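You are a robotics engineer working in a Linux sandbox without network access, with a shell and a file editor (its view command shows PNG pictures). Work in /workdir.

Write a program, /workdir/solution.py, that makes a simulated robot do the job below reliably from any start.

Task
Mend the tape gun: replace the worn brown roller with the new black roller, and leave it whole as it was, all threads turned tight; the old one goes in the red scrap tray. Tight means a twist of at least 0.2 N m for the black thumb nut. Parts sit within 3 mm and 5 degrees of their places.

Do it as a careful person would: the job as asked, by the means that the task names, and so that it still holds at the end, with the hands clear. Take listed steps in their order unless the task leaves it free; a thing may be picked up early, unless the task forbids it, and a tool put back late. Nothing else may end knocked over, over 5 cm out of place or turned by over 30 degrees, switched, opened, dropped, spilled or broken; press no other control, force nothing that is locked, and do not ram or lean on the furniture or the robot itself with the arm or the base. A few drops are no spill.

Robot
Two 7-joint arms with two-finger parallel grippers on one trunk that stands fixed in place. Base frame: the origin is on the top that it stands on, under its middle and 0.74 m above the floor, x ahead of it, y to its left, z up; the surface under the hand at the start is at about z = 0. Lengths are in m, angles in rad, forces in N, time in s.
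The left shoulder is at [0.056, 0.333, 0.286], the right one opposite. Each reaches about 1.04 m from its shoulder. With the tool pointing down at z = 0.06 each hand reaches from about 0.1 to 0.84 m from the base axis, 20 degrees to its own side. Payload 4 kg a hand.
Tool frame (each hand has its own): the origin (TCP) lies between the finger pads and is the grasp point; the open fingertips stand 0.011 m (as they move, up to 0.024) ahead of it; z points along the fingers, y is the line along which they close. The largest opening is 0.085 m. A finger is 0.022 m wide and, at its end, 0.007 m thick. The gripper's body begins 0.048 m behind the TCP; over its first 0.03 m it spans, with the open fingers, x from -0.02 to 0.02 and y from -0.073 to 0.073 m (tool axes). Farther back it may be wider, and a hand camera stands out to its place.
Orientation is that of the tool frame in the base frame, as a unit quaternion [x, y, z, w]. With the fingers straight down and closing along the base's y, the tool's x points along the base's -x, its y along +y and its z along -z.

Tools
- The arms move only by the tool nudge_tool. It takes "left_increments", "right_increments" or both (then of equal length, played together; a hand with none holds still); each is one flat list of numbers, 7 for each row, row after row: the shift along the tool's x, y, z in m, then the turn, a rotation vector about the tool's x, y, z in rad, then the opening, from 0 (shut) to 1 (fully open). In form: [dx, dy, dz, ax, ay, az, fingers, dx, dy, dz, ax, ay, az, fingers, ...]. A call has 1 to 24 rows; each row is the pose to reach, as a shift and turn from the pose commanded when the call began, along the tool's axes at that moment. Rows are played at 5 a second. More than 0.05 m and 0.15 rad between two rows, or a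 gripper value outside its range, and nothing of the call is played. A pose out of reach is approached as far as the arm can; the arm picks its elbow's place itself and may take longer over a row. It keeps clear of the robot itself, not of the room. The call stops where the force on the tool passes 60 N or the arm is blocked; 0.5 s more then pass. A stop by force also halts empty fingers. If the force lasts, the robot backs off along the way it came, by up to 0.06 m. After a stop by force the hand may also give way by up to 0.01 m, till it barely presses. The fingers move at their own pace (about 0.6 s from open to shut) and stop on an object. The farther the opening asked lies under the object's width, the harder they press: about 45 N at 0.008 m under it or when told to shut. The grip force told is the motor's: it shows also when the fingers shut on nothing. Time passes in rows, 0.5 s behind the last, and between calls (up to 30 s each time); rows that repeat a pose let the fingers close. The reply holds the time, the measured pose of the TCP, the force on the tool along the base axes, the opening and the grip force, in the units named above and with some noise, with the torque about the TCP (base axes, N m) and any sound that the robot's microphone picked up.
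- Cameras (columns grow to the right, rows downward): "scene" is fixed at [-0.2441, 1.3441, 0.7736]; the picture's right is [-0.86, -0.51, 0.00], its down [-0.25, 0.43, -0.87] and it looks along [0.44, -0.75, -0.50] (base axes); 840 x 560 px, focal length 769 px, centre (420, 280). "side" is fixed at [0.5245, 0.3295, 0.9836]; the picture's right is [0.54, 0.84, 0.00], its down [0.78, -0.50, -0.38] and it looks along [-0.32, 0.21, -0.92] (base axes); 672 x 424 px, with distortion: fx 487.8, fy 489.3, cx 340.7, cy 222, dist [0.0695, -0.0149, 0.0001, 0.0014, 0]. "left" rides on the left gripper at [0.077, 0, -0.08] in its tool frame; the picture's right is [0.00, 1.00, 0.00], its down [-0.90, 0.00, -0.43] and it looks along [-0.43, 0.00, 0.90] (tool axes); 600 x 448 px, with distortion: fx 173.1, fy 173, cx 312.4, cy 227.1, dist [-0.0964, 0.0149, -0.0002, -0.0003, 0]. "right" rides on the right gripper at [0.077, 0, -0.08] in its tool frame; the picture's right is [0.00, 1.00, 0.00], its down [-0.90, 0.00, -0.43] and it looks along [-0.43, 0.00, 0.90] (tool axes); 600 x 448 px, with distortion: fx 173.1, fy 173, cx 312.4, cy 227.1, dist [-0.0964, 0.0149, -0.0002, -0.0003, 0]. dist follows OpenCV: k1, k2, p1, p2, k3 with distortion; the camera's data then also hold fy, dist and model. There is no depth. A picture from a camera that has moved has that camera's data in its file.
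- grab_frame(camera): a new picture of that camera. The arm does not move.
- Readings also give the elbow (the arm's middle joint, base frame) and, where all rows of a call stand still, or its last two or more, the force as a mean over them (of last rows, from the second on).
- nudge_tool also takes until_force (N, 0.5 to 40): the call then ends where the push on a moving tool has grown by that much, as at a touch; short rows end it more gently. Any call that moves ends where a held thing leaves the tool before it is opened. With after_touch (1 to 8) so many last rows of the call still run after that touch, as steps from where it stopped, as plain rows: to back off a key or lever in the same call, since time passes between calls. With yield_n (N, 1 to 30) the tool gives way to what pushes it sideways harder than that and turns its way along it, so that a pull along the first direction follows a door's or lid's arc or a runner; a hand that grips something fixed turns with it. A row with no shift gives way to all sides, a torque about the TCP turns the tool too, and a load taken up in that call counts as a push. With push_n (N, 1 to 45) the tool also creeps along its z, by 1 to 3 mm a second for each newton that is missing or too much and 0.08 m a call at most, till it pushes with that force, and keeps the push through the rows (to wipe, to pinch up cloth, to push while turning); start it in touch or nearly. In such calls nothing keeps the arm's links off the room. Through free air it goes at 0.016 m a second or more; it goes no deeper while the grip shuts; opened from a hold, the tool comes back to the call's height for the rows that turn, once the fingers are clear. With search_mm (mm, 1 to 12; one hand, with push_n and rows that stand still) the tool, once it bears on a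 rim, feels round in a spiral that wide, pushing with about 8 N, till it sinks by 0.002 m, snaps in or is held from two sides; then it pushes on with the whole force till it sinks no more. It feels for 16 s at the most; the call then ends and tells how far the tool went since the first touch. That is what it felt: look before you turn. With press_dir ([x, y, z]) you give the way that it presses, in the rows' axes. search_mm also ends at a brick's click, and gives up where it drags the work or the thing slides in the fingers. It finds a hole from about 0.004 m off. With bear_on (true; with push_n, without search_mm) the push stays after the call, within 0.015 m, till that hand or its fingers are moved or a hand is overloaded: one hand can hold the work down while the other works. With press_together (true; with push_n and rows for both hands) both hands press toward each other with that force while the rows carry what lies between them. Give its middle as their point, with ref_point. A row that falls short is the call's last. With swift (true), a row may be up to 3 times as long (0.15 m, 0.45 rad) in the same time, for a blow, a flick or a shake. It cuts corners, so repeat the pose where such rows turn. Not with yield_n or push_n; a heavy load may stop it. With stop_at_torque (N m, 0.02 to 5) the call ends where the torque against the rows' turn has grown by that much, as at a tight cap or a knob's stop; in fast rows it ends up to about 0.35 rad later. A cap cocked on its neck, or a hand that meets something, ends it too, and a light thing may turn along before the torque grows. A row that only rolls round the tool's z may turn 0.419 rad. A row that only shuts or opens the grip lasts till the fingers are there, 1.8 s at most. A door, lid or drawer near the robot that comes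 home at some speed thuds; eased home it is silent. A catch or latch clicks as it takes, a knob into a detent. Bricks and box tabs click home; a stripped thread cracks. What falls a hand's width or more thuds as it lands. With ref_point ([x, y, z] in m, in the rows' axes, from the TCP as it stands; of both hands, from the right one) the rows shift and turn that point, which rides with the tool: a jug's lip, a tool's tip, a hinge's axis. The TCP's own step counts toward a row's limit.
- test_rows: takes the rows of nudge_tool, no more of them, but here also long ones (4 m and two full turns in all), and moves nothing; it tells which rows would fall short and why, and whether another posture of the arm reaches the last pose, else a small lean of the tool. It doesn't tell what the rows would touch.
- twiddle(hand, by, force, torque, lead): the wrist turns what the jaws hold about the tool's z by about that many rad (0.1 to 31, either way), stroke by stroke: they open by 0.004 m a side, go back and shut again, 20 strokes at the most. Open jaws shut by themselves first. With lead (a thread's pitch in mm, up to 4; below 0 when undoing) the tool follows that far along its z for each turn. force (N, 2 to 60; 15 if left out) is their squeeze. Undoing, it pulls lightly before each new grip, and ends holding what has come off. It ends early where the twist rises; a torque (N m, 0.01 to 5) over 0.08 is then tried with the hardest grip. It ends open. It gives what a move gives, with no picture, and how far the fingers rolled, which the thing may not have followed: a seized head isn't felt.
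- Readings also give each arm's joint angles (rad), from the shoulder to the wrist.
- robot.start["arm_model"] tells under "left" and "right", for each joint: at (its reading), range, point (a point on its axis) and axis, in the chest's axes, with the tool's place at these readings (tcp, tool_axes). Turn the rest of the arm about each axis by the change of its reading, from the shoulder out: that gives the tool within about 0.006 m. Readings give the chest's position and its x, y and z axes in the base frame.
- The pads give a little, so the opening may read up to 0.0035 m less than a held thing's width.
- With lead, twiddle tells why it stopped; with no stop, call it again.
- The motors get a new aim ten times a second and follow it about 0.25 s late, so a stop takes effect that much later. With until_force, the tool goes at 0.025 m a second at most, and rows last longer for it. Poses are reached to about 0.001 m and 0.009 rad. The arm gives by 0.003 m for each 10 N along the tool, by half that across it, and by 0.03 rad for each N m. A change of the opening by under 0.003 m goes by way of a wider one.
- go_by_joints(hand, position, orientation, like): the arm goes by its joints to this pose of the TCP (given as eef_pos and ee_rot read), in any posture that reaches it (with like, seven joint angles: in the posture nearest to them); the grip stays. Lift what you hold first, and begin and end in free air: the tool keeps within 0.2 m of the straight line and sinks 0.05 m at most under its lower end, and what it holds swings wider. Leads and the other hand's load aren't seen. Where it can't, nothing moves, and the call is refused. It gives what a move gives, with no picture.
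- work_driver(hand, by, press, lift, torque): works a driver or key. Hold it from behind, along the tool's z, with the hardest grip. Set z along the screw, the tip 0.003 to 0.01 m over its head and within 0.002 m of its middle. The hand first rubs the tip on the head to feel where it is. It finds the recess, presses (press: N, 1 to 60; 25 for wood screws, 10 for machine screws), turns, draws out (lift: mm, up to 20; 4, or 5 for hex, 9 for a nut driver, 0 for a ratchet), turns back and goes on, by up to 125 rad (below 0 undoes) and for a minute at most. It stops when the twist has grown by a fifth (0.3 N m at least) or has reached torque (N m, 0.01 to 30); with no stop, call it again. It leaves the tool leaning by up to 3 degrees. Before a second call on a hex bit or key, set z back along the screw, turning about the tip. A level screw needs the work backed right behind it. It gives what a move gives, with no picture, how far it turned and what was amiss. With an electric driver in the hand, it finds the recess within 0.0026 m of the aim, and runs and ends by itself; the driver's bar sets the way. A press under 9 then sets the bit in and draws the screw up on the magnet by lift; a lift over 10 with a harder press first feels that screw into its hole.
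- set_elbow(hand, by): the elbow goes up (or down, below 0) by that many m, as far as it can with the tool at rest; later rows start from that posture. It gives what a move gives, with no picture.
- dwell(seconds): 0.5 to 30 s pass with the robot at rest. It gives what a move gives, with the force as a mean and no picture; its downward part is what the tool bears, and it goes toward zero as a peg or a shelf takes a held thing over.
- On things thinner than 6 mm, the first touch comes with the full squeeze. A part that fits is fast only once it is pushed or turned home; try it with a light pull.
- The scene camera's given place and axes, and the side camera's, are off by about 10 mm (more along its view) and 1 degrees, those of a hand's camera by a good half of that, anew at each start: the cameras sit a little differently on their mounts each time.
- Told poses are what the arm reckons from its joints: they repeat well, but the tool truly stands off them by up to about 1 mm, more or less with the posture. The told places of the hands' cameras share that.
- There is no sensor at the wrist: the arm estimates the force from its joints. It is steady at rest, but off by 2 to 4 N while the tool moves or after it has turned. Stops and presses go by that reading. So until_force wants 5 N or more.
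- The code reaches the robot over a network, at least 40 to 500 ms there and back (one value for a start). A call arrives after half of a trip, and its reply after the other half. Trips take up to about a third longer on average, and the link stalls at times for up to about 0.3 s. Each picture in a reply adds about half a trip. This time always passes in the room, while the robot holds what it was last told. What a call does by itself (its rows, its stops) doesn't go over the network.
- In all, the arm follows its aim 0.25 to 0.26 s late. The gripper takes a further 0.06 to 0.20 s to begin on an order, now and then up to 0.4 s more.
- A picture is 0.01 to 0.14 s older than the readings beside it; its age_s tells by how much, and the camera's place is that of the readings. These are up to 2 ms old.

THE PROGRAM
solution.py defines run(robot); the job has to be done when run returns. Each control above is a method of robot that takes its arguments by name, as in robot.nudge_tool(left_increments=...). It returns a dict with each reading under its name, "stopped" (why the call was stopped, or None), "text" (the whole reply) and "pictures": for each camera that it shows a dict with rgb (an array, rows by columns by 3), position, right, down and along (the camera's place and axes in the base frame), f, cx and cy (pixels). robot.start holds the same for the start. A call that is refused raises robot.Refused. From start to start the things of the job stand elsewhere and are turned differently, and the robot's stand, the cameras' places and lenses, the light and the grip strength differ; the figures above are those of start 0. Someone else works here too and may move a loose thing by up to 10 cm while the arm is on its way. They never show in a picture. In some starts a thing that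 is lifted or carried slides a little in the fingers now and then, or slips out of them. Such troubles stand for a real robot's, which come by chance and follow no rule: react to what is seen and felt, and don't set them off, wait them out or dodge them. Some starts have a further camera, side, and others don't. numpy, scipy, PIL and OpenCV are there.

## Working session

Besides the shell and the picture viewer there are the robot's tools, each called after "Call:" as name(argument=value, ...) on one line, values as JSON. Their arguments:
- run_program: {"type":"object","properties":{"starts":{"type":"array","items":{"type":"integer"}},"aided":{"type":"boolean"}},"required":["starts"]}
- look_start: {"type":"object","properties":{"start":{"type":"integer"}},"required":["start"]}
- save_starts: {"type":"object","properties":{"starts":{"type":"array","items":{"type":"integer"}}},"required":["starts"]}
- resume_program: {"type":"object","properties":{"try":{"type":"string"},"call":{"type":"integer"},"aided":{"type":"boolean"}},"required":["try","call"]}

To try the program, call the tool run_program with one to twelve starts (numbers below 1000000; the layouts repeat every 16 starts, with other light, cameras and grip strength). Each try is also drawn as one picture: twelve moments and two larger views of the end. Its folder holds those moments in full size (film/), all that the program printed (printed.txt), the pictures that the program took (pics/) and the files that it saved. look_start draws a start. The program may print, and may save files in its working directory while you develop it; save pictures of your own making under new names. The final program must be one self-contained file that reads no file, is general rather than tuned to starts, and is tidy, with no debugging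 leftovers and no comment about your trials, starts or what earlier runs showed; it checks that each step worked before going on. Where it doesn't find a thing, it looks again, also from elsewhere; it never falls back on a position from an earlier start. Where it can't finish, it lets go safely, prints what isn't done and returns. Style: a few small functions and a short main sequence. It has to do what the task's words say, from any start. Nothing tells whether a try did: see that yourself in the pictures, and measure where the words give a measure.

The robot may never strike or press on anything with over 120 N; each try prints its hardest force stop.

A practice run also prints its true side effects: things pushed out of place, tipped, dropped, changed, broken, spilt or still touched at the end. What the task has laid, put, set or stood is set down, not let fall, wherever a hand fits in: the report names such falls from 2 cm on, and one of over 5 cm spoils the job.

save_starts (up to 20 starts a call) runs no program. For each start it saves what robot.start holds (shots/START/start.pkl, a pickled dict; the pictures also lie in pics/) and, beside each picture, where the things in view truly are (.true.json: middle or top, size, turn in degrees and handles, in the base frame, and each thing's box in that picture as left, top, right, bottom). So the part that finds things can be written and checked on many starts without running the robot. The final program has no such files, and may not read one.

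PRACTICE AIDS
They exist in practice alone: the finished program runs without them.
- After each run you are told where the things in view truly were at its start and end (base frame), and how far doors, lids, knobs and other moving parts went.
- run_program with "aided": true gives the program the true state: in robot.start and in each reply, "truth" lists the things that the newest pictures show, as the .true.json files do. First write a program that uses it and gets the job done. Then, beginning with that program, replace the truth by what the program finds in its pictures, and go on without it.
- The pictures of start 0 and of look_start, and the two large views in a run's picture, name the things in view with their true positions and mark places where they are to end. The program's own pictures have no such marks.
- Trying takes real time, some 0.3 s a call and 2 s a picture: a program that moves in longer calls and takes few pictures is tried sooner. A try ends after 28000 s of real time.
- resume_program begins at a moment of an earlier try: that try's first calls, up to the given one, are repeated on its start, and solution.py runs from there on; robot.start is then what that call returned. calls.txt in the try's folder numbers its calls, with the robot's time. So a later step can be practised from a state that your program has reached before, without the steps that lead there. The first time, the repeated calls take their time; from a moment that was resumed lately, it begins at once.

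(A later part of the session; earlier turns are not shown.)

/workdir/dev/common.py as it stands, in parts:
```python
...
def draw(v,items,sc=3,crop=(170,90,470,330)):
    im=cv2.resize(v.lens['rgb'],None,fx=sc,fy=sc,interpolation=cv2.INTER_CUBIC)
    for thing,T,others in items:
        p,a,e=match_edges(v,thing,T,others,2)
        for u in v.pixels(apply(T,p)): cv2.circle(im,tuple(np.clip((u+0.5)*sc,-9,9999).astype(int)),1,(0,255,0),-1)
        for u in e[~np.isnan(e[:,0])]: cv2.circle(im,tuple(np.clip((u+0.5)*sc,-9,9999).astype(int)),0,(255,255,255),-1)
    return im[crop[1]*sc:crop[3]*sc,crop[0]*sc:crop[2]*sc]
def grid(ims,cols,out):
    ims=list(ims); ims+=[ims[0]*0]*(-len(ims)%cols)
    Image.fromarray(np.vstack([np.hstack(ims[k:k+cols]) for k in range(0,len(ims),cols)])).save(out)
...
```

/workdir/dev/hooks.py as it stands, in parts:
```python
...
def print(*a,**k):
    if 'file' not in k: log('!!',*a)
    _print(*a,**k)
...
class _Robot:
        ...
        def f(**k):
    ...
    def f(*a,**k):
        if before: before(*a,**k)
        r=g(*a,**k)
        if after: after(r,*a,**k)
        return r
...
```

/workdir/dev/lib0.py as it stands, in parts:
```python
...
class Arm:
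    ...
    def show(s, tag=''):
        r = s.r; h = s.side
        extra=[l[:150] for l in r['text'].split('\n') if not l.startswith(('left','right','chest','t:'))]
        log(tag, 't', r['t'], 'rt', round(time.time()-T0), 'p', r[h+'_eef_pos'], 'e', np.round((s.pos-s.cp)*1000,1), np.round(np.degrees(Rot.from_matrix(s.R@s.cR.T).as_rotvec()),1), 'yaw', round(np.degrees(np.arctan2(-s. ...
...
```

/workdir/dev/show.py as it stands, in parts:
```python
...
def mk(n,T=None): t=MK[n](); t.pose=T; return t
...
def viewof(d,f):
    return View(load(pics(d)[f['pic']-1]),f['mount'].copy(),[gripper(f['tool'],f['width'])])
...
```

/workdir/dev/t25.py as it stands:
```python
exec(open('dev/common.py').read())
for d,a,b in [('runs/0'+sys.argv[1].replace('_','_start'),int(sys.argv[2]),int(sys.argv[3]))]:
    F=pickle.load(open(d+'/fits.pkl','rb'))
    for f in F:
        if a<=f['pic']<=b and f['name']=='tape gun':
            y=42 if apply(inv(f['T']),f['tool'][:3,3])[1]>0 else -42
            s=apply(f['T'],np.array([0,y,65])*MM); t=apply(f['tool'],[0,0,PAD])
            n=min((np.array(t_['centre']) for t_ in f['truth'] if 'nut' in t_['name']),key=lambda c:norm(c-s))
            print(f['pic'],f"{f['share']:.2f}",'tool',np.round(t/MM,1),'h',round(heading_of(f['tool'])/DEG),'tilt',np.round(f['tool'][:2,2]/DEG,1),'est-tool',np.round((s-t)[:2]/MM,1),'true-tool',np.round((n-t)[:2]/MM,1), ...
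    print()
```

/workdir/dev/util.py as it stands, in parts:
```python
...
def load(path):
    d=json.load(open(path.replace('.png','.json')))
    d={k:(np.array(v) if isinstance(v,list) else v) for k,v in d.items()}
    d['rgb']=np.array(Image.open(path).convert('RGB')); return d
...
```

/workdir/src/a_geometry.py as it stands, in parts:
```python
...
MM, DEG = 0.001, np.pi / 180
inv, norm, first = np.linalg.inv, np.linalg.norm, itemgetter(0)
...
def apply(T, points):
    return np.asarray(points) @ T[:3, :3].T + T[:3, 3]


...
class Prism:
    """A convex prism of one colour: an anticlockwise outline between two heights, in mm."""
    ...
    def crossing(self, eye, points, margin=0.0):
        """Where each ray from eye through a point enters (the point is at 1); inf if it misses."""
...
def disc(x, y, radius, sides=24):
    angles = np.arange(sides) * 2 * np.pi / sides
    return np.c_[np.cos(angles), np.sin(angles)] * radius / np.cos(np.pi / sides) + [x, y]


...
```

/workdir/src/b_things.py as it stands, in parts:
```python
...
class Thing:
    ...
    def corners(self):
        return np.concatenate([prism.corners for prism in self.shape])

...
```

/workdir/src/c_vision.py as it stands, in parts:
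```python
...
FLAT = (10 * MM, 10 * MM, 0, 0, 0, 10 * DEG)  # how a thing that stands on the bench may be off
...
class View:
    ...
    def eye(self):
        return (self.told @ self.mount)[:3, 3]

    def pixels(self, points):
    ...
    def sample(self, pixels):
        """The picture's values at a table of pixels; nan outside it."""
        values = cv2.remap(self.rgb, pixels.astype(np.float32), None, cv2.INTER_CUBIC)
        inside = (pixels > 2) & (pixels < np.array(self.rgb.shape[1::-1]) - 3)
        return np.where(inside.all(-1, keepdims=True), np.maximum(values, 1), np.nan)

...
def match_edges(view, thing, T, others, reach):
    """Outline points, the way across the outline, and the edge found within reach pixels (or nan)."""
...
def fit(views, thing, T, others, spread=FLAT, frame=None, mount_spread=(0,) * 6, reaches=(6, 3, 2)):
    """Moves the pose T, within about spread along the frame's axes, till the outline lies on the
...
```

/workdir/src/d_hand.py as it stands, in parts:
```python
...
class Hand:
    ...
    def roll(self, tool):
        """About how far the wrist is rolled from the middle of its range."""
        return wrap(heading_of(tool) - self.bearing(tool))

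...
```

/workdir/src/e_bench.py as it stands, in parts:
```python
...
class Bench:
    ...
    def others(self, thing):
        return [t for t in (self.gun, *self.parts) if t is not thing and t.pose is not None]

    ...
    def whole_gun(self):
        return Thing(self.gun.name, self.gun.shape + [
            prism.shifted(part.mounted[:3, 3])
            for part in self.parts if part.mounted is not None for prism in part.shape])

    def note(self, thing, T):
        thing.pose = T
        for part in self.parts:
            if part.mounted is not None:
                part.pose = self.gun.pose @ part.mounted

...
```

View /workdir/v/a.png

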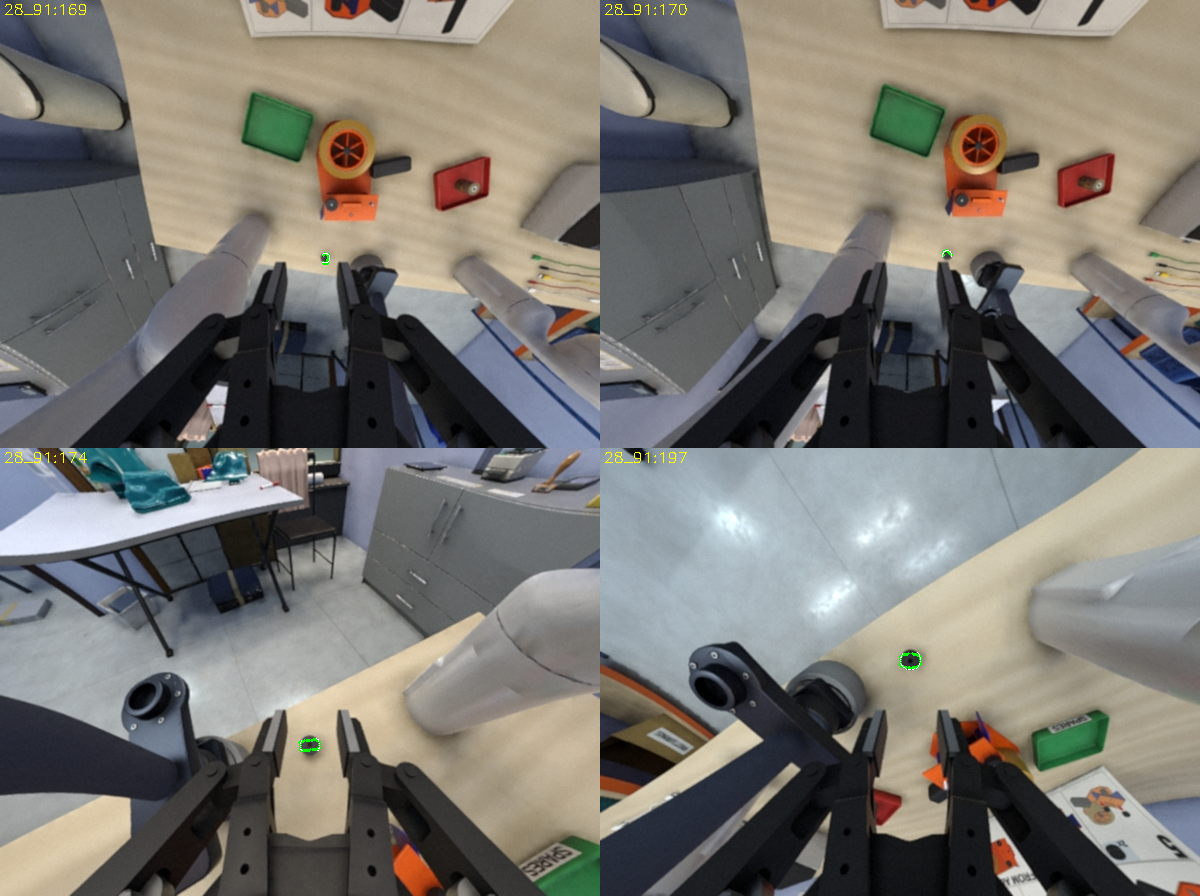

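```bash
cd /workdir && python dev/t25.py 28_88 200 235 | awk '$2>0.5'; sed -n '/STEP tighten/,/p224/p' runs/028_start88/log.txt | grep -v "fit tape\|MOVED" | cut -c1-200; cat dev/t13.py
```

```text
200 0.98 tool [246.5 325.2 101.2] h 134 tilt [-0.2 -0.2] est-tool [1.  0.3] true-tool [-0.5  0.8] -0.4
201 0.88 tool [247.3 328.2  79.1] h 126 tilt [0.3 0.5] est-tool [-0.1 -0.7] true-tool [-1.3 -0.2] -0.5
201 0.90 tool [247.3 328.2  79.1] h 126 tilt [0.3 0.5] est-tool [-0.1 -0.6] true-tool [-1.3 -0.2] -0.5
202 0.93 tool [247.4 328.   79.2] h 116 tilt [0.2 0.7] est-tool [-0.2 -0.3] true-tool [-1.4 -0. ] -0.4
202 0.93 tool [247.4 328.   79.2] h 116 tilt [0.2 0.7] est-tool [-0.1 -0.3] true-tool [-1.4 -0. ] -0.4
203 0.89 tool [247.4 328.   79.1] h 108 tilt [0.3 0.6] est-tool [-0.3 -0.8] true-tool [-1.4  0. ] -0.5
203 0.89 tool [247.4 328.   79.1] h 108 tilt [0.3 0.6] est-tool [-0.2 -0.8] true-tool [-1.4  0. ] -0.5
204 0.90 tool [247.4 327.9  79.1] h 98 tilt [0.1 0.3] est-tool [-0.2 -0.2] true-tool [-1.4  1.1] -0.5
204 0.88 tool [247.4 327.9  79.1] h 98 tilt [0.1 0.3] est-tool [-0.2 -0.2] true-tool [-1.4  1.1] -0.5
205 0.88 tool [247.5 327.9  79.1] h 90 tilt [-0.1  0.4] est-tool [ 0.3 -0.2] true-tool [-1.5  1.1] -0.4
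205 0.88 tool [247.5 327.9  79.1] h 90 tilt [-0.1  0.4] est-tool [ 0.4 -0.2] true-tool [-1.5  1.1] -0.5
206 0.91 tool [247.4 327.9  79. ] h 81 tilt [0.  0.3] est-tool [0.6 0.2] true-tool [-1.4  1.1] -0.5
206 0.91 tool [247.4 327.9  79. ] h 81 tilt [0.  0.3] est-tool [0.6 0.2] true-tool [-1.4  1.1] -0.5
207 0.95 tool [247.3 327.8  79. ] h 71 tilt [0.2 0.3] est-tool [0.6 0.5] true-tool [-1.3  1.2] -0.5
208 0.94 tool [247.3 327.7  79. ] h 63 tilt [-0.1  0.5] est-tool [0.6 0.5] true-tool [-1.3  1.3] -0.4
209 0.92 tool [247.3 327.6  79. ] h 53 tilt [-0.1  0.7] est-tool [0.7 0.7] true-tool [-1.3  1.4] -0.4
210 0.93 tool [247.1 327.7  78.9] h 45 tilt [-0.   0.6] est-tool [0.5 0.9] true-tool [-1.1  1.3] -0.5
211 0.97 tool [244.9 329.2  71.4] h 44 tilt [-0.3  0.6] est-tool [ 3.2 -0.6] true-tool [ 1.1 -1.2] -0.8
212 0.94 tool [253.5 325.6  79.1] h 125 tilt [0.2 0.2] est-tool [-8.  -6.1] true-tool [-9.5 -5.6] 2.1
212 0.91 tool [253.5 325.6  79.1] h 125 tilt [0.2 0.2] est-tool [-7.9 -6.1] true-tool [-9.5 -5.6] 2.1
213 0.91 tool [254.  326.4  79. ] h 116 tilt [0.6 0.6] est-tool [-9.1 -4.6] true-tool [-10.   -4.4] 1.3
213 0.90 tool [254.  326.4  79. ] h 116 tilt [0.6 0.6] est-tool [-9.1 -4.5] true-tool [-10.   -4.4] 1.3
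214 0.91 tool [254.4 326.7  79.2] h 107 tilt [0.8 0.3] est-tool [-9.5 -3.3] true-tool [-10.4  -2.7] 0.8
214 0.90 tool [254.4 326.7  79.2] h 107 tilt [0.8 0.3] est-tool [-9.5 -3.2] true-tool [-10.4  -2.7] 0.8
215 0.88 tool [254.6 326.4  79.1] h 98 tilt [0.6 0.5] est-tool [-9.6 -1.8] true-tool [-11.6  -1.4] 0.4
215 0.90 tool [254.6 326.4  79.1] h 98 tilt [0.6 0.5] est-tool [-9.6 -1.8] true-tool [-11.6  -1.4] 0.4
216 0.96 tool [254.5 326.5  79.1] h 89 tilt [0.7 0.5] est-tool [-9.8  0.2] true-tool [-11.5   0.5] -0.1
216 0.96 tool [254.5 326.5  79.1] h 89 tilt [0.7 0.5] est-tool [-9.8  0.2] true-tool [-11.5   0.5] -0.1
217 0.96 tool [254.5 326.2  79.1] h 80 tilt [0.7 0. ] est-tool [-9.7  2. ] true-tool [-11.5   2.8] -0.6
217 0.96 tool [254.5 326.2  79.1] h 80 tilt [0.7 0. ] est-tool [-9.7  2. ] true-tool [-11.5   2.8] -0.6
218 0.94 tool [254.3 326.3  79.1] h 71 tilt [0.5 0.2] est-tool [-9.3  3.4] true-tool [-11.3   3.7] -1.1
218 0.94 tool [254.3 326.3  79.1] h 71 tilt [0.5 0.2] est-tool [-9.3  3.5] true-tool [-11.3   3.7] -1.1
219 0.95 tool [253.9 325.8  79. ] h 62 tilt [0.5 0.2] est-tool [-9.1  5.4] true-tool [-10.9   6.2] -1.5
220 0.95 tool [252.8 326.3  78.9] h 53 tilt [0.4 0.5] est-tool [-8.1  6.6] true-tool [-9.8  7.7] -2.0
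221 0.94 tool [252.4 326.6  78.8] h 44 tilt [0.2 0.2] est-tool [-7.3  8.1] true-tool [-8.4  8.4] -2.6
222 0.97 tool [252.1 325.4  74.5] h 44 tilt [ 0.2 -0.2] est-tool [-13.3  16. ] true-tool [-15.1  15.6] -2.5
223 0.93 tool [240.6 341.9  78.8] h 124 tilt [0.4 0.7] est-tool [-9.9 -5. ] true-tool [-11.6  -4.9] 0.0
223 0.91 tool [240.6 341.9  78.8] h 124 tilt [0.4 0.7] est-tool [-9.9 -5. ] true-tool [-11.6  -4.9] 0.1
224 0.91 tool [241.  341.7  78.8] h 115 tilt [0.4 0.2] est-tool [-10.4  -3.6] true-tool [-12.   -2.7] -0.4
224 0.91 tool [241.  341.7  78.8] h 115 tilt [0.4 0.2] est-tool [-10.5  -3.6] true-tool [-12.   -2.7] -0.3
225 0.90 tool [241.2 341.9  78.8] h 106 tilt [0.5 0.5] est-tool [-10.8  -2.1] true-tool [-12.2  -0.9] -0.9
225 0.90 tool [241.2 341.9  78.8] h 106 tilt [0.5 0.5] est-tool [-10.8  -2. ] true-tool [-12.2  -0.9] -0.9
226 0.95 tool [241.1 342.2  78.8] h 97 tilt [0.5 0.5] est-tool [-11.1  -0. ] true-tool [-13.1   0.8] -1.6
226 0.95 tool [241.1 342.2  78.8] h 97 tilt [0.5 0.5] est-tool [-11.1  -0. ] true-tool [-13.1   0.8] -1.7
227 0.90 tool [241.2 342.4  78.7] h 88 tilt [0.3 0.5] est-tool [-11.3   1.9] true-tool [-13.2   2.6] -2.2
227 0.90 tool [241.2 342.4  78.7] h 88 tilt [0.3 0.5] est-tool [-11.3   1.9] true-tool [-13.2   2.6] -2.1
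228 0.93 tool [241.  341.8  78.7] h 79 tilt [0.3 0.4] est-tool [-10.6   4.2] true-tool [-13.    4.2] -2.7
228 0.92 tool [241.  341.8  78.7] h 79 tilt [0.3 0.4] est-tool [-10.6   4.3] true-tool [-13.    4.2] -2.7
229 0.95 tool [240.1 342.   78.9] h 70 tilt [0.4 0.6] est-tool [-10.    5.5] true-tool [-12.1   6. ] -3.1
229 0.94 tool [240.1 342.   78.9] h 70 tilt [0.4 0.6] est-tool [-10.    5.6] true-tool [-12.1   6. ] -3.2
230 0.95 tool [239.1 341.7  78.6] h 61 tilt [0.3 0.6] est-tool [-9.2  7.5] true-tool [-11.1   8.3] -3.6
230 0.95 tool [239.1 341.7  78.6] h 61 tilt [0.3 0.6] est-tool [-9.2  7.5] true-tool [-11.1   8.3] -3.6
231 0.94 tool [238.2 342.4  78.5] h 52 tilt [-0.   0.6] est-tool [-7.9  9.1] true-tool [-9.2  9.6] -4.3
232 0.92 tool [237.9 343.3  78.5] h 43 tilt [0.2 0.8] est-tool [-6.8 10.4] true-tool [-7.9 10.7] -5.2
232 0.93 tool [237.9 343.3  78.5] h 43 tilt [0.2 0.8] est-tool [-6.8 10.4] true-tool [-7.9 10.7] -5.2
233 0.97 tool [237.4 342.3  71.9] h 43 tilt [0.1 0.4] est-tool [-10.4  16.5] true-tool [-12.4  15.7] -5.3
234 0.92 tool [227.6 359.1  69.1] h 121 tilt [0.3 0.1] est-tool [-6.6 -1.5] true-tool [-8.6 -1.1] -3.9
234 0.92 tool [227.6 359.1  69.1] h 121 tilt [0.3 0.1] est-tool [-6.6 -1.5] true-tool [-8.6 -1.1] -3.9
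235 0.92 tool [228.1 359.5  68.7] h 112 tilt [0.3 0.5] est-tool [-7.2 -0.1] true-tool [-9.1  0.5] -4.7
235 0.90 tool [228.1 359.5  68.7] h 112 tilt [0.3 0.5] est-tool [-7.2 -0.1] true-tool [-9.1  0.5] -4.7
[662 898s] STEP tighten thumb nut rt 2830
[673 910s]   PRESS 97.2 19.5 -0.26 rel 112
[674 911s]   PRESS 97.2 18.2 -0.28 rel 112
[675 912s]   PRESS 97.2 23.1 -0.27 rel 112
[676 913s]   PRESS 97.1 24.1 -0.21 rel 103
[678 914s]   PRESS 97.2 21.7 -0.02 rel 94
[680 916s]   PRESS 97.1 23.7 -0.05 rel 85
[682 917s]   PRESS 97.1 21.2 0.02 rel 76
[684 918s]   PRESS 97.1 22.6 -0.01 rel 67
[686 919s]   PRESS 97.0 23.6 0.04 rel 58
[688 921s]   PRESS 97.0 21.7 0.07 rel 49
[690 922s]   PRESS 97.0 23.8 0.17 rel 40
[692 923s]   PRESS 97.0 20.2 0.02 rel 31
[694 924s]   PRESS 96.9 23.7 0.06 rel 23
[697 927s]   WRENCH (1,) False (248.1 328.6 60.0) -0.8d tilt 0.0 err (2.1 0.6 0.5) true 22d 0
[699 932s]    call {} (252.3 326.6 97.4) F [3.0, 1.6, 7.6] T -0.36 w 0.0 33.5 STOP ['stopped in row 1 (right hand): the held thing left the tool; the commanded pose is now the measured one']
[700 933s]   PRESS 97.4 15.7 -0.33 rel 107
[701 934s]   PRESS 97.3 20.6 -0.29 rel 107
[702 935s]   PRESS 97.3 21.2 -0.27 rel 107
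[703 936s]   PRESS 97.1 19.7 -0.07 rel 98
[705 938s]   PRESS 97.0 20.0 -0.27 rel 90
[707 939s]   PRESS 97.2 22.3 -0.03 rel 82
[709 940s]   PRESS 97.1 21.2 -0.09 rel 74
[711 942s]   PRESS 97.1 23.1 -0.01 rel 66
[713 943s]   PRESS 97.1 22.1 -0.04 rel 57
[715 944s]   PRESS 97.1 24.8 0.16 rel 49
[717 946s]   PRESS 97.0 22.6 0.13 rel 40
[719 947s]   PRESS 96.9 21.5 0.3 rel 32
[721 948s]   PRESS 96.8 24.3 0.18 rel 23
[724 950s]   WRENCH (1,) False (238.7 341.5 60.0) -2.5d tilt 0.0 err (1.7 0.5 0.5) true 21d 0
[727 956s]   PRESS 97.0 16.5 -0.42 rel 22
[728 957s]   PRESS 97.0 20.2 -0.4 rel 22
[729 958s]   PRESS 97.0 20.0 -0.32 rel 22
[730 959s]   PRESS 96.8 24.6 -0.09 rel 13
[732 961s]   PRESS 96.8 22.0 -0.03 rel 5
[890 1108s] STEP tighten thumb nut rt 3785
[901 1121s]   PRESS 89.3 11.4 0.1 rel 113
[902 1122s]   PRESS 89.3 21.2 0.03 rel 113
[903 1123s]   PRESS 89.2 21.5 0.06 rel 113
[904 1124s]   PRESS 89.2 20.0 -0.04 rel 104
[906 1126s]   PRESS 89.1 20.4 -0.16 rel 95
[908 1127s]   PRESS 88.9 21.9 0.04 rel 85
[910 1128s]   PRESS 88.8 20.9 0.08 rel 76
[912 1130s]   PRESS 88.4 22.8 0.08 rel 67
[914 1131s]   PRESS 88.3 24.3 0.25 rel 58
[916 1132s]   PRESS 88.1 24.2 0.19 rel 49
[918 1134s]   PRESS 88.0 22.4 0.17 rel 40
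[920 1135s]   PRESS 87.9 21.9 0.2 rel 31
[922 1136s]   PRESS 87.7 23.5 0.14 rel 22
[925 1139s]   WRENCH (1,) False (219.3 260.3 60.0) -10.5d tilt 0.0 err (1.3 0.3 0.5) true 12d 0
[928 1144s]   PRESS 89.2 13.9 0.01 rel 22
[929 1145s]   PRESS 89.2 19.3 0.03 rel 22
[930 1146s]   PRESS 89.2 21.3 0.04 rel 22
[931 1147s]   PRESS 89.1 23.2 -0.07 rel 13
[933 1148s]   PRESS 88.9 19.2 -0.03 rel 5
[935 1150s]   PRESS 88.8 24.7 -0.03 rel -5
[937 1151s]   PRESS 88.6 21.7 0.08 rel -14
[939 1152s]   PRESS 88.5 22.8 0.09 rel -23
[941 1154s]   PRESS 88.4 21.3 0.03 rel -32
[943 1155s]   PRESS 88.2 22.0 0.18 rel -41
[945 1156s]   PRESS 88.1 22.6 0.21 rel -50
[947 1158s]   PRESS 87.9 23.6 0.28 rel -59
[949 1159s]   PRESS 87.8 21.2 0.23 rel -68
[952 1161s]   WRENCH (1,) False (219.1 260.5 60.0) -10.6d tilt 0.0 err (1.1 0.5 0.5) true -78d 0
[955 1167s]   PRESS 89.2 13.8 -0.09 rel -68
[956 1168s]   PRESS 89.4 17.7 -0.08 rel -68
[957 1169s]   PRESS 89.4 21.0 -0.09 rel -68
[958 1170s]   PRESS 89.3 21.4 0.13 rel -77
[960 1171s]   PRESS 89.2 23.6 0.13 rel -86
[962 1172s]   PRESS 89.0 20.6 0.0 rel -95
[964 1174s]   PRESS 88.9 23.1 0.07 rel -104
[966 1175s]   PRESS 88.7 22.0 0.05 rel -113
[968 1176s]   PRESS 88.5 22.1 0.13 rel -122
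[970 1178s]   PRESS 88.2 24.5 0.06 rel -131
[972 1179s]   PRESS 88.3 24.1 0.17 rel -140
[974 1180s]   PRESS 88.2 21.1 0.24 rel -149
[976 1182s]   PRESS 88.0 22.3 0.22 rel -158
[979 1184s]   WRENCH (1,) False (219.0 261.1 60.0) -10.8d tilt 0.0 err (1.0 0.1 0.5) true -168d 0
[982 1190s]   PRESS 89.6 14.2 -0.04 rel -158
[983 1190s]   PRESS 89.6 18.4 -0.04 rel -158
[984 1192s]   PRESS 89.6 19.0 -0.08 rel -158
[985 1192s]   PRESS 89.2 21.5 0.06 rel -167
[987 1194s]   PRESS 89.1 22.1 -0.05 rel -176
[989 1195s]   PRESS 89.0 23.5 -0.05 rel 175
[991 1196s]   PRESS 88.9 22.4 0.13 rel 166
[993 1198s]   PRESS 88.8 21.8 0.11 rel 157
[995 1199s]   PRESS 88.8 22.0 0.26 rel 148
[997 1200s]   PRESS 88.8 22.8 0.16 rel 139
[999 1202s]   PRESS 88.7 21.3 0.19 rel 130
[1001 1203s]   PRESS 88.6 21.6 0.25 rel 121
[1003 1204s]   PRESS 88.5 22.4 0.22 rel 112
[1006 1206s]   WRENCH (1,) False (218.7 261.4 60.0) -10.8d tilt 0.0 err (0.7 0.4 0.5) true 102d 0
[1009 1212s]   PRESS 88.5 14.2 -0.15 rel 112
[1010 1213s]   PRESS 88.5 19.6 -0.18 rel 112
[1011 1214s]   PRESS 88.5 21.9 -0.13 rel 112
[1012 1215s]   PRESS 88.4 21.1 0.09 rel 103
[1014 1216s]   PRESS 88.3 20.8 -0.01 rel 95
[1016 1217s]   PRESS 88.2 19.8 0.01 rel 86
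[1018 1218s]   PRESS 88.1 23.4 0.12 rel 77
[1020 1220s]   PRESS 88.0 22.4 0.12 rel 68
[1022 1221s]   PRESS 87.8 23.3 0.11 rel 59
[1024 1222s]   PRESS 87.7 21.0 0.16 rel 50
[1026 1224s]   PRESS 87.6 22.3 0.17 rel 41
[1028 1225s]   PRESS 87.7 23.7 0.33 rel 32
[1030 1226s]   PRESS 87.7 21.2 0.23 rel 23
[1033 1229s]   WRENCH (1,) False (219.8 261.9 60.0) -11.1d tilt 0.0 err (1.8 -0.1 1.5) true 12d 0
[1036 1234s]   PRESS 89.4 12.8 -0.09 rel 23
[1037 1235s]   PRESS 89.4 18.6 -0.06 rel 23
[1038 1236s]   PRESS 89.4 19.8 -0.03 rel 23
[1039 1237s]   PRESS 89.2 22.9 0.07 rel 14
[1041 1238s]   PRESS 89.1 21.7 0.16 rel 6
[1043 1240s]   PRESS 89.0 22.3 0.43 rel -3
[1045 1241s]   PRESS 88.7 17.7 0.4 rel -7
[1048 1244s]   WRENCH (1,) True (219.1 262.1 60.0) -16.3d tilt 0.0 err (2.1 0.1 1.5) true -23d 0
[1049 1244s]   p348 fit thumb nut xyz 0.88 (218.9 262.2 60.5) -16.3d tilt 0.0 err (1.9 0.2 2.0) true -23d 0 
[1049 1244s] STEP put_back tape gun rt 4207
[1050 1246s]  SLIDE (-39.0 1.3)
[1059 1258s] STEP withdraw rt 4230
[1061 1262s] END rt 4235
# replay the saved part searches with the current code
exec(open('dev/common.py').read())
h=open('dev/hooks.py').read(); _S={}; exec(h[h.index('_OFF='):h.index('class _Robot')])
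class R: start=pickle.load(open('shots/0/start.pkl','rb'))
def setup(s):
    b=Bench(R); b.gun.pose=s['gun']
    for p,(T,m) in zip(b.parts,s['parts']): p.pose,p.mounted=T,m
    th=b.parts[s['index']]; th.pose=None; _S['truth']=s['truth']
    views=[View(dict(v,rgb=cv2.imdecode(v['png'],1)),v['mount'],[gripper(v['tool'],s['width'])]) for v in s['views']]
    return b,th,views
import functools
@functools.cache
def headroom(d):
    # from the survey pictures of that run: the first three high pictures after the first nut came off
    P=sorted((f for f in glob.glob(d+'/pics/*.png') if '/000_' not in f),key=lambda f:int(f.split('/')[-1].split('_')[0]))
    s=pickle.load(open(d+'/search.pkl','rb'))[0]; b=Bench(R); b.note(b.gun,s['gun'])
    hi=[p for p in P[20:] if json.load(open(p[:-3]+'json'))['position'][2]>0.38][:3]
    b.overviews=lambda places:[handview(p,0.025,s['views'][0]['mount']) for p in hi]
    b.survey(); return b.headroom
if __name__=='__main__':
  for d in sorted(glob.glob(sys.argv[1])):
    for i,s in enumerate(pickle.load(open(d+'/search.pkl','rb'))):
        b,th,views=setup(s); b.headroom=headroom(d); ok=b.search(views,th)
        ts=[t for t in s['truth'] if t['name']==_OFF[th.name][0]]
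        print(d[5:],i,s['pic'],th.name,_err(th) if ok else ('-',[(t['centre'],t['tilt']) for t in ts]))
```

```bash
cd /workdir && sed -n 664,676p runs/028_start88/calls.txt | cut -c1-260; sed -n 695,701p runs/028_start88/calls.txt | cut -c1-260; python - <<'E'
import pickle
F=pickle.load(open('runs/028_start88/fits.pkl','rb'))
print([(p,w) for p,w in {f['pic']:f['width'] for f in F if 199<=f['pic']<=262}.items()])
E
python dev/show.py 3 28_88:200,201,210,211,212,222
```

```text
664 900.5 s test_rows
665 902.5 s nudge_tool
666 902.6 s grab_frame
667 903.9 s nudge_tool
668 904.0 s grab_frame
669 904.9 s nudge_tool
670 906.5 s nudge_tool
671 907.8 s nudge_tool
672 909.0 s nudge_tool
673 910.0 s nudge_tool
674 911.0 s nudge_tool
675 912.0 s nudge_tool
676 913.0 s nudge_tool
695 924.6 s grab_frame
696 927.0 s nudge_tool
697 927.1 s grab_frame
698 930.2 s nudge_tool
699 932.2 s nudge_tool
700 933.3 s nudge_tool
701 934.3 s nudge_tool
[(199, 0.0351), (200, 0.0351), (201, 0.0), (202, 0.0), (203, 0.0), (204, 0.0), (205, 0.0), (206, 0.0), (207, 0.0), (208, 0.0), (209, 0.0), (210, 0.0), (211, 0.041), (212, 0.0), (213, 0.0), (214, 0.0), (215, 0.0), (216, 0.0), (217, 0.0), (218, 0.0), (219, 0.0), (220, 0.0), (221, 0.0), (222, 0.0402), (223, 0.0), (224, 0.0), (225, 0.0), (226, 0.0), (227, 0.0), (228, 0.0), (229, 0.0), (230, 0.0), (231, 0.0), (232, 0.0), (233, 0.041), (234, 0.0211), (235, 0.0211), (236, 0.0211), (237, 0.0211), (238, 0.0211), (239, 0.0211), (240, 0.0211), (241, 0.0211), (242, 0.0211), (243, 0.0211), (244, 0.0413), (245, 0.0), (246, 0.0), (247, 0.0), (248, 0.0), (249, 0.0), (250, 0.0), (251, 0.0), (252, 0.0), (253, 0.0), (254, 0.0), (255, 0.0402), (259, 0.048), (260, 0.0441), (261, 0.0347), (262, 0.0347)]
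```

View /workdir/v/a.png

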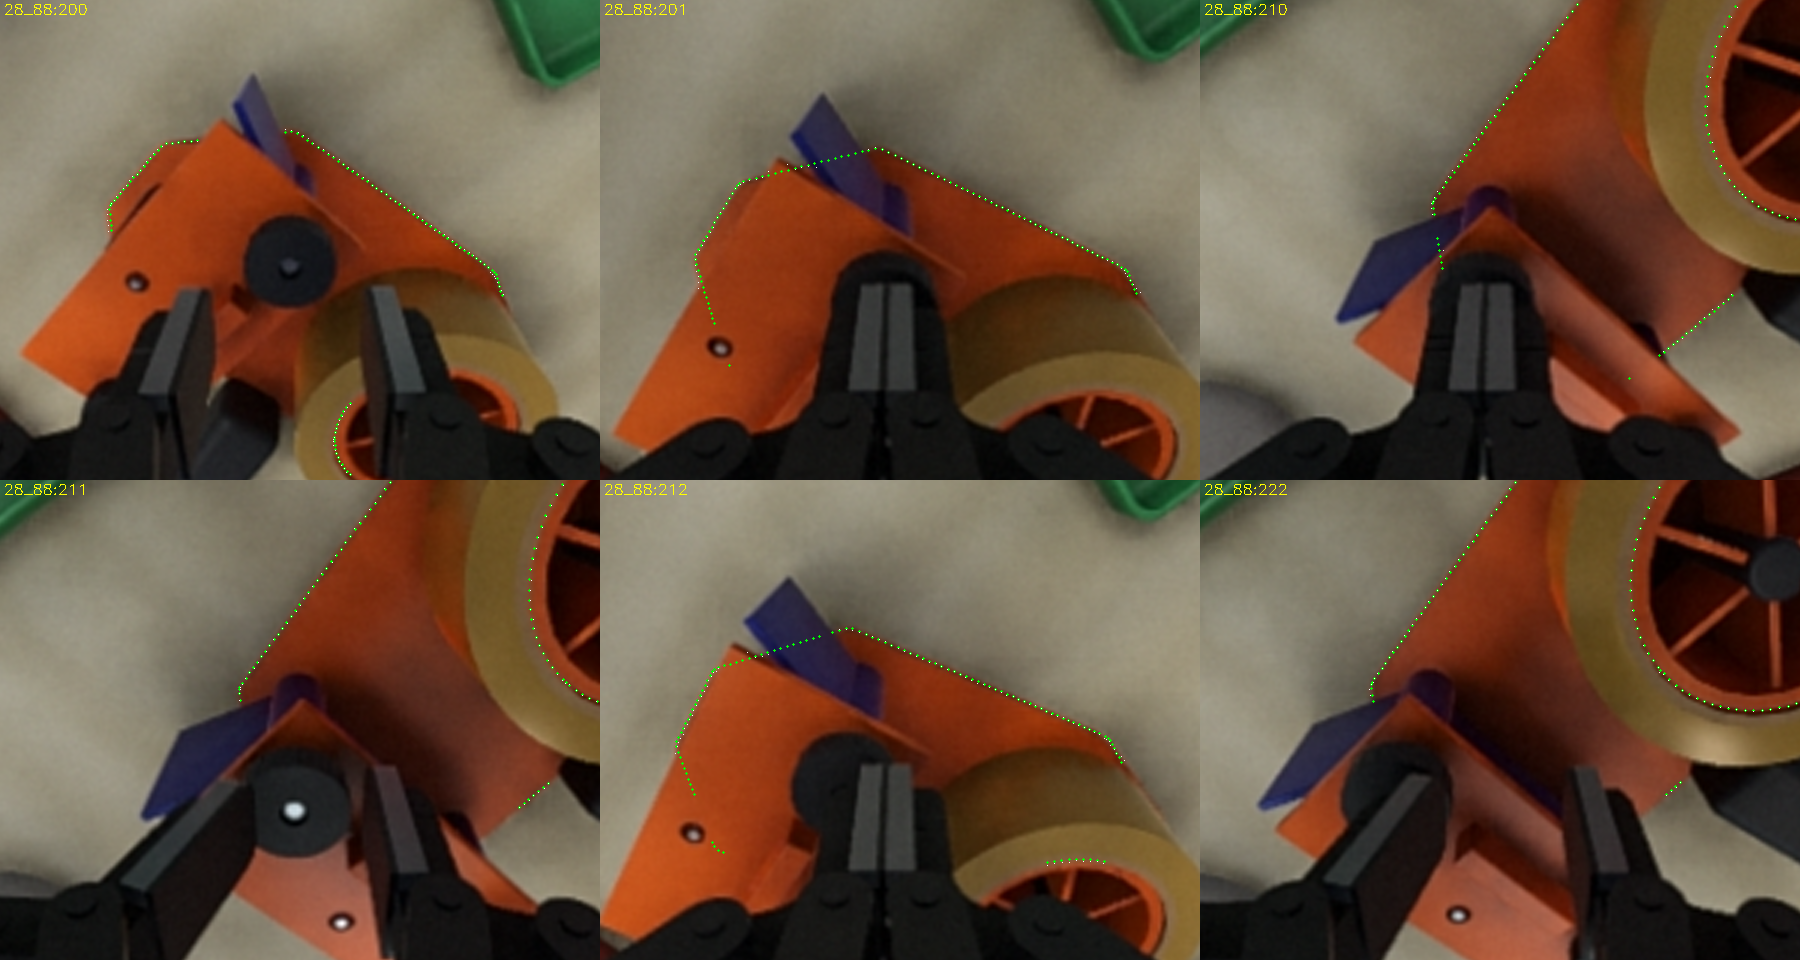

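```bash
cd /workdir && cat > /tmp/s.py <<'E'
__name__='x'; exec(open('dev/show.py').read())
ims=[]
for d,p in (('runs/028_start80',190),('runs/028_start88',197),('runs/027_start77',319),('runs/027_start77',318)):
    f=[f for f in pickle.load(open(d+'/fits.pkl','rb')) if f['pic']==p and f['name']=='tape gun'][-1]; v=viewof(d,f)
    ims.append(draw(v,[(mk(f['name']),f['T'],[mk(*o) for o in f['others']])],3,(170,150,470,350)))
grid(ims,2,'v/a.png')
E
python /tmp/s.py; grep -h "TAKE" runs/02[3-8]*/log.txt | sed -E 's/.* w ([0-9.]+) .*/\1/' | sort -n | uniq -c | tr '\n' ' ' | tr -s ' '
```

```text
 7 0.0079 44 0.008 22 0.0081 11 0.0082 20 0.0239 27 0.024 17 0.0241 4 0.0242 1 0.0243 4 0.0244 1 0.0252 2 0.0253 1 0.0255 2 0.0256 1 0.0259 1 0.0266 1 0.0268 2 0.0269 11 0.0272 4 0.0273 3 0.0274 6 0.0275 10 0.0276 1 0.0277 1 0.0278 7 0.0279 21 0.028 20 0.0281 3 0.0282 1 0.0284 1 0.0395 1 0.0396 14 0.0399 62 0.04 13 0.0401 5 0.0402 
```

View /workdir/v/a.png

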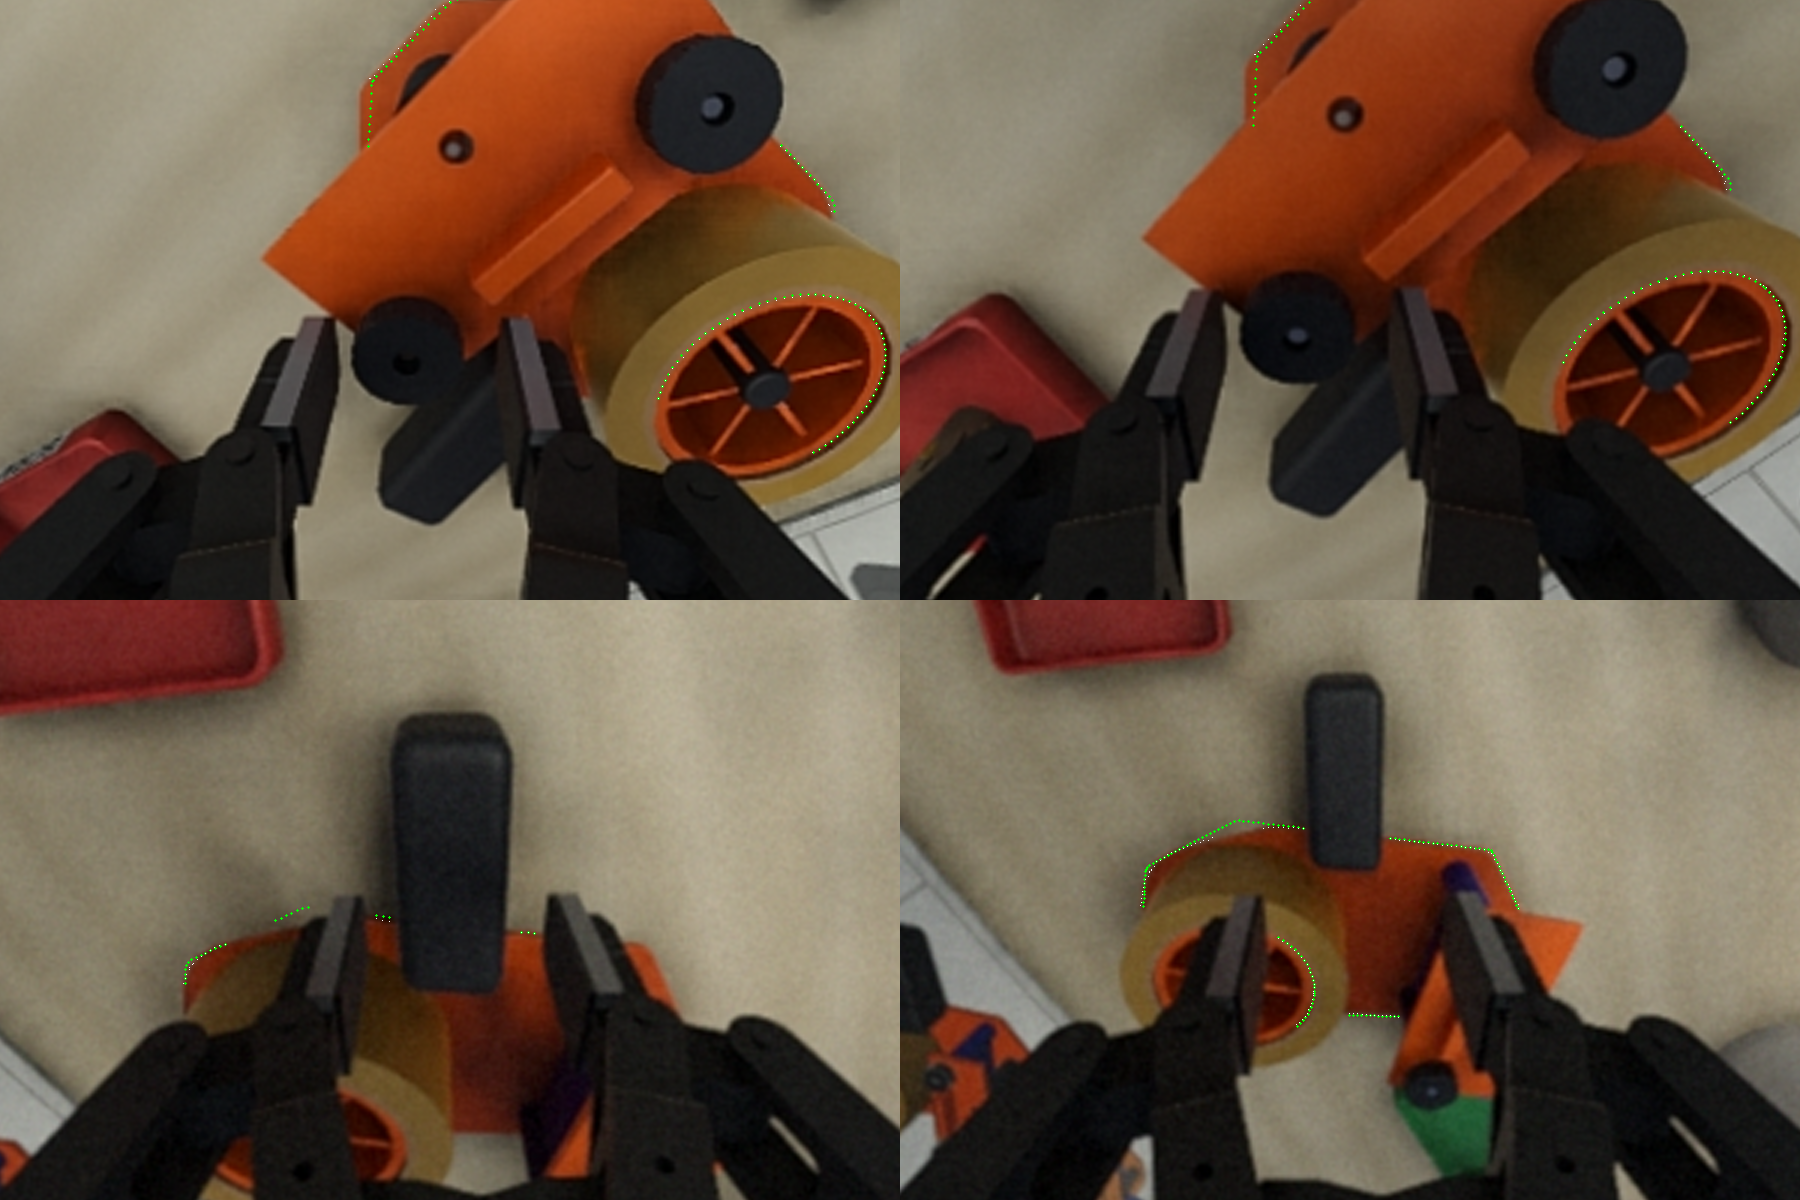

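```bash
cd /workdir && cat > dev/t27.py <<'E'
__name__='x'; exec(open('dev/show.py').read())
import os
class R: start=pickle.load(open('shots/0/start.pkl','rb'))
V=[]
for d in sorted(glob.glob('runs/02[678]_start*')):
    if not os.path.exists(d+'/fits.pkl'): continue
    F=[f for f in pickle.load(open(d+'/fits.pkl','rb')) if f['calib'] and f['pic']<20]
    vs=[viewof(d,dict(f,mount=F[-1]['mount'])) for f in F]
    if all(np.allclose(v.told,f['told'],atol=1e-3) for v,f in zip(vs,F)):
        for v in vs: v.mount=vs[0].mount
        V.append((d,vs,F[-1]['T']))
if __name__!='y':
  # average picture of the plate's plane, from the views in which a point is not hidden
  g=np.moveaxis(np.mgrid[-70:180:0.25,-140:90:0.25],0,-1); P=np.pad(g,((0,0),(0,0),(0,1)),constant_values=2)*MM
  W=Bench(R).whole_gun(); acc=np.zeros((*g.shape[:2],3)); n=np.zeros(g.shape[:2])
  Q=P[::4,::4]
  for d,vs,T in V:
    for v in vs:
        hid=np.zeros(Q.shape[:2],bool).ravel()
        for sh,U in ((W.shape[1:],T),(v.blinds[0].shape,v.blinds[0].pose)):
            for p in sh: hid|=p.crossing(apply(inv(U),v.eye),apply(inv(U)@T,Q.reshape(-1,3)),MM)<0.99
        ok=~cv2.resize(np.uint8(hid.reshape(Q.shape[:2])),g.shape[1::-1],interpolation=0).astype(bool)
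        s=v.sample(v.pixels(apply(T,P))); ok&=~np.isnan(s[...,0]); acc[ok]+=s[ok]; n+=ok
  im=np.uint8(np.clip(acc/np.maximum(n,1)[...,None],0,255)); np.save('/tmp/plate.npy',im)
  c=(W.shape[0].corners[:len(W.shape[0].corners)//2,:2]/MM-[-70,-140])*4
  cv2.polylines(im,[np.int32(np.round(c[:,::-1]))],True,(0,255,0),1)
  Image.fromarray(im).save('v/a.png'); print(len(V))
E
python dev/t27.py
```

```text
36
```

View /workdir/v/a.png

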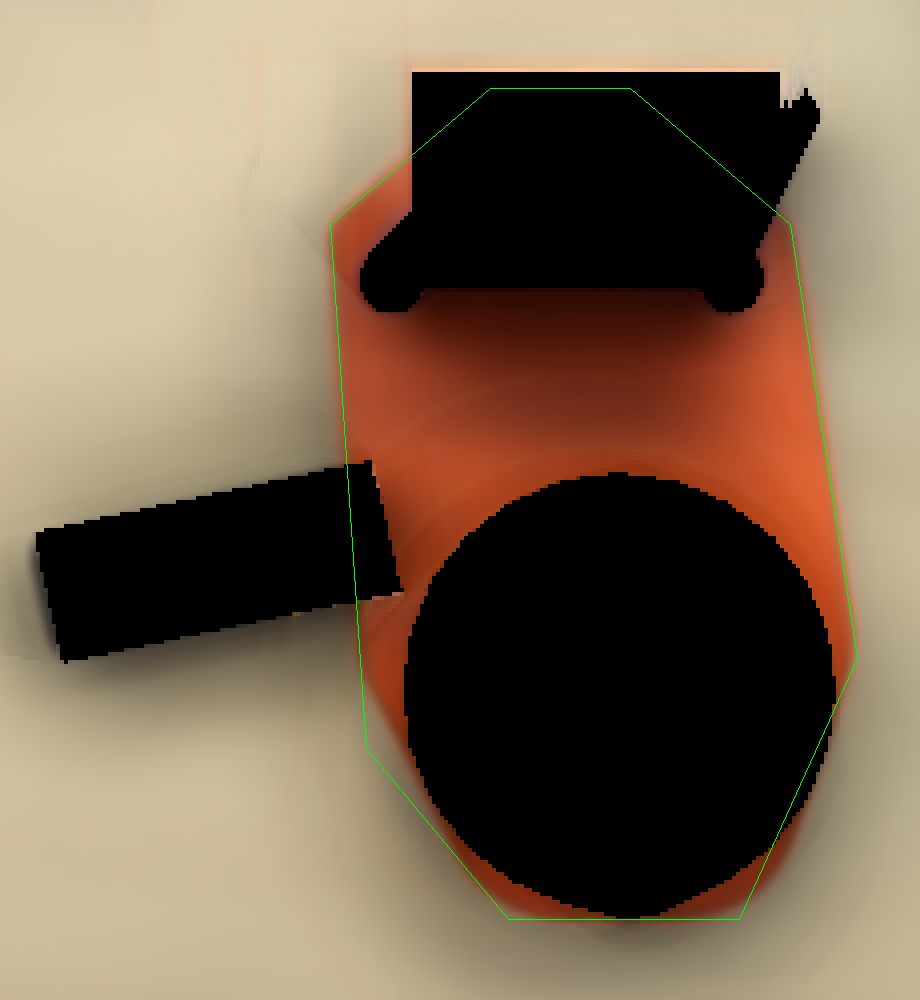

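```bash
cd /workdir && cat > dev/t28.py <<'E'
src=open('dev/t27.py').read(); exec(src[:src.index("if __name__!='y'")])
import random; random.seed(0)
V=V[::2]+[v for v in V[1::2] if v[0][-2:] in ('75','77','91','93')]
plate=np.array([(-48,17.5),(-48,-21.5),(-14,-57.5),(97,-49.8),(147,-25),(159.8,-7),(159.8,38),(147,57),(94.6,74.3),(-14,57.5)])
hub=np.array([102.1,14.2,37.1,50.5])
def models(plate,hub):
    b=Bench(R); b.gun.shape[0]=Prism(plate,0,4,'orange'); b.gun.shape[-1]=Prism(disc(*hub[:3],48),hub[3],hub[3]+0.1,'orange'); b.gun.shape[-2]=Prism(disc(*hub[:2],53.5),4,hub[3]-0.1,'tan')
    return b.gun,b.whole_gun()
X=[]
for d,vs,T in V:
    F=[f for f in pickle.load(open(d+'/fits.pkl','rb')) if f['name']=='tape gun' and not f['calib'] and f['share']>0.6 and f['others'] and f['spread'][2]==0 and 25<f['pic']<200]
    F=random.sample([f for f in F if f['tool'][2,3]>0.1],8)+random.sample(F,5)
    for f in F:
        v=viewof(d,f)
        if np.allclose(v.told,f['told'],atol=1e-3) and np.allclose(f['mount'],vs[0].mount): v.mount=vs[0].mount; X.append([v,f['T'],[mk(*o) for o in f['others']]])
print(len(V),len(X))
for it in range(4):
    G,W=models(plate,hub); obs=[]; sh=[]
    b=Bench(R)
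    for d,vs,T in V:
        s,T=fit(vs,W,T,[],FLAT,mount_spread=[5*MM]*3+[0.6*DEG]*3,reaches=(4,2)); b.note(b.gun,T); sh.append(s)
        obs+=[(v,T,*match_edges(v,G,T,b.others(b.gun),3)) for v in vs]
    s2=[]
    for v,T,o in X:
        s,T=fit([v],G,T,o); obs.append((v,T,*match_edges(v,G,T,o,3))); s2.append(s)
    A=[];B=[]
    n=len(plate)
    for v,T,p,a,e in obs:
        ok=~np.isnan(e[:,0]); p,a,e=p[ok],a[ok],e[ok]
        u=v.pixels(apply(T,p)); r=((e-u)*a).sum(1)
        J=np.stack([((v.pixels(apply(T,p+dx*MM))-u)*a).sum(1) for dx in np.eye(3)],1)
        for q,j,rr in zip(p/MM,J,r):
            row=np.zeros(2*n+4)
            if q[2]>40: row[2*n:]=j[0],j[1],j[:2]@(q[:2]-hub[:2])/hub[2],j[2]
            else:
                E=np.roll(plate,-1,0)-plate; t=np.clip(((q[:2]-plate)*E).sum(1)/(E*E).sum(1),0,1); k=norm(plate+E*t[:,None]-q[:2],axis=1).argmin()
                row[2*k:2*k+2]=j[:2]*(1-t[k]); k2=(k+1)%n; row[2*k2:2*k2+2]=j[:2]*t[k]
            A.append(row); B.append(rr)
    A,B=np.array(A),np.array(B); x=np.zeros(A.shape[1])
    for _ in range(8):
        w=1/(1+((A@x-B)/0.5)**2); x=np.linalg.solve((A*w[:,None]).T@A+0.1*np.eye(len(x)),(A*w[:,None]).T@B)
    print(it,np.mean(sh).round(3),np.mean(s2).round(3),np.min(s2).round(2),np.median(abs(B)).round(3),np.median(abs(A@x-B)).round(3))
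    plate=plate+x[:2*n].reshape(-1,2); hub=hub+x[2*n:]; print(np.round(plate,1).tolist(),hub.round(1),flush=True)
E
time python dev/t28.py
```

```text
Traceback (most recent call last):
  File "/workdir/dev/t28.py", line 12, in <module>
    F=random.sample([f for f in F if f['tool'][2,3]>0.1],8)+random.sample(F,5)
      ~~~~~~~~~~~~~^^^^^^^^^^^^^^^^^^^^^^^^^^^^^^^^^^^^^^^^
ValueError: Sample larger than population or is negative

real	0m5.347s
user	0m4.591s
sys	0m0.692s
```

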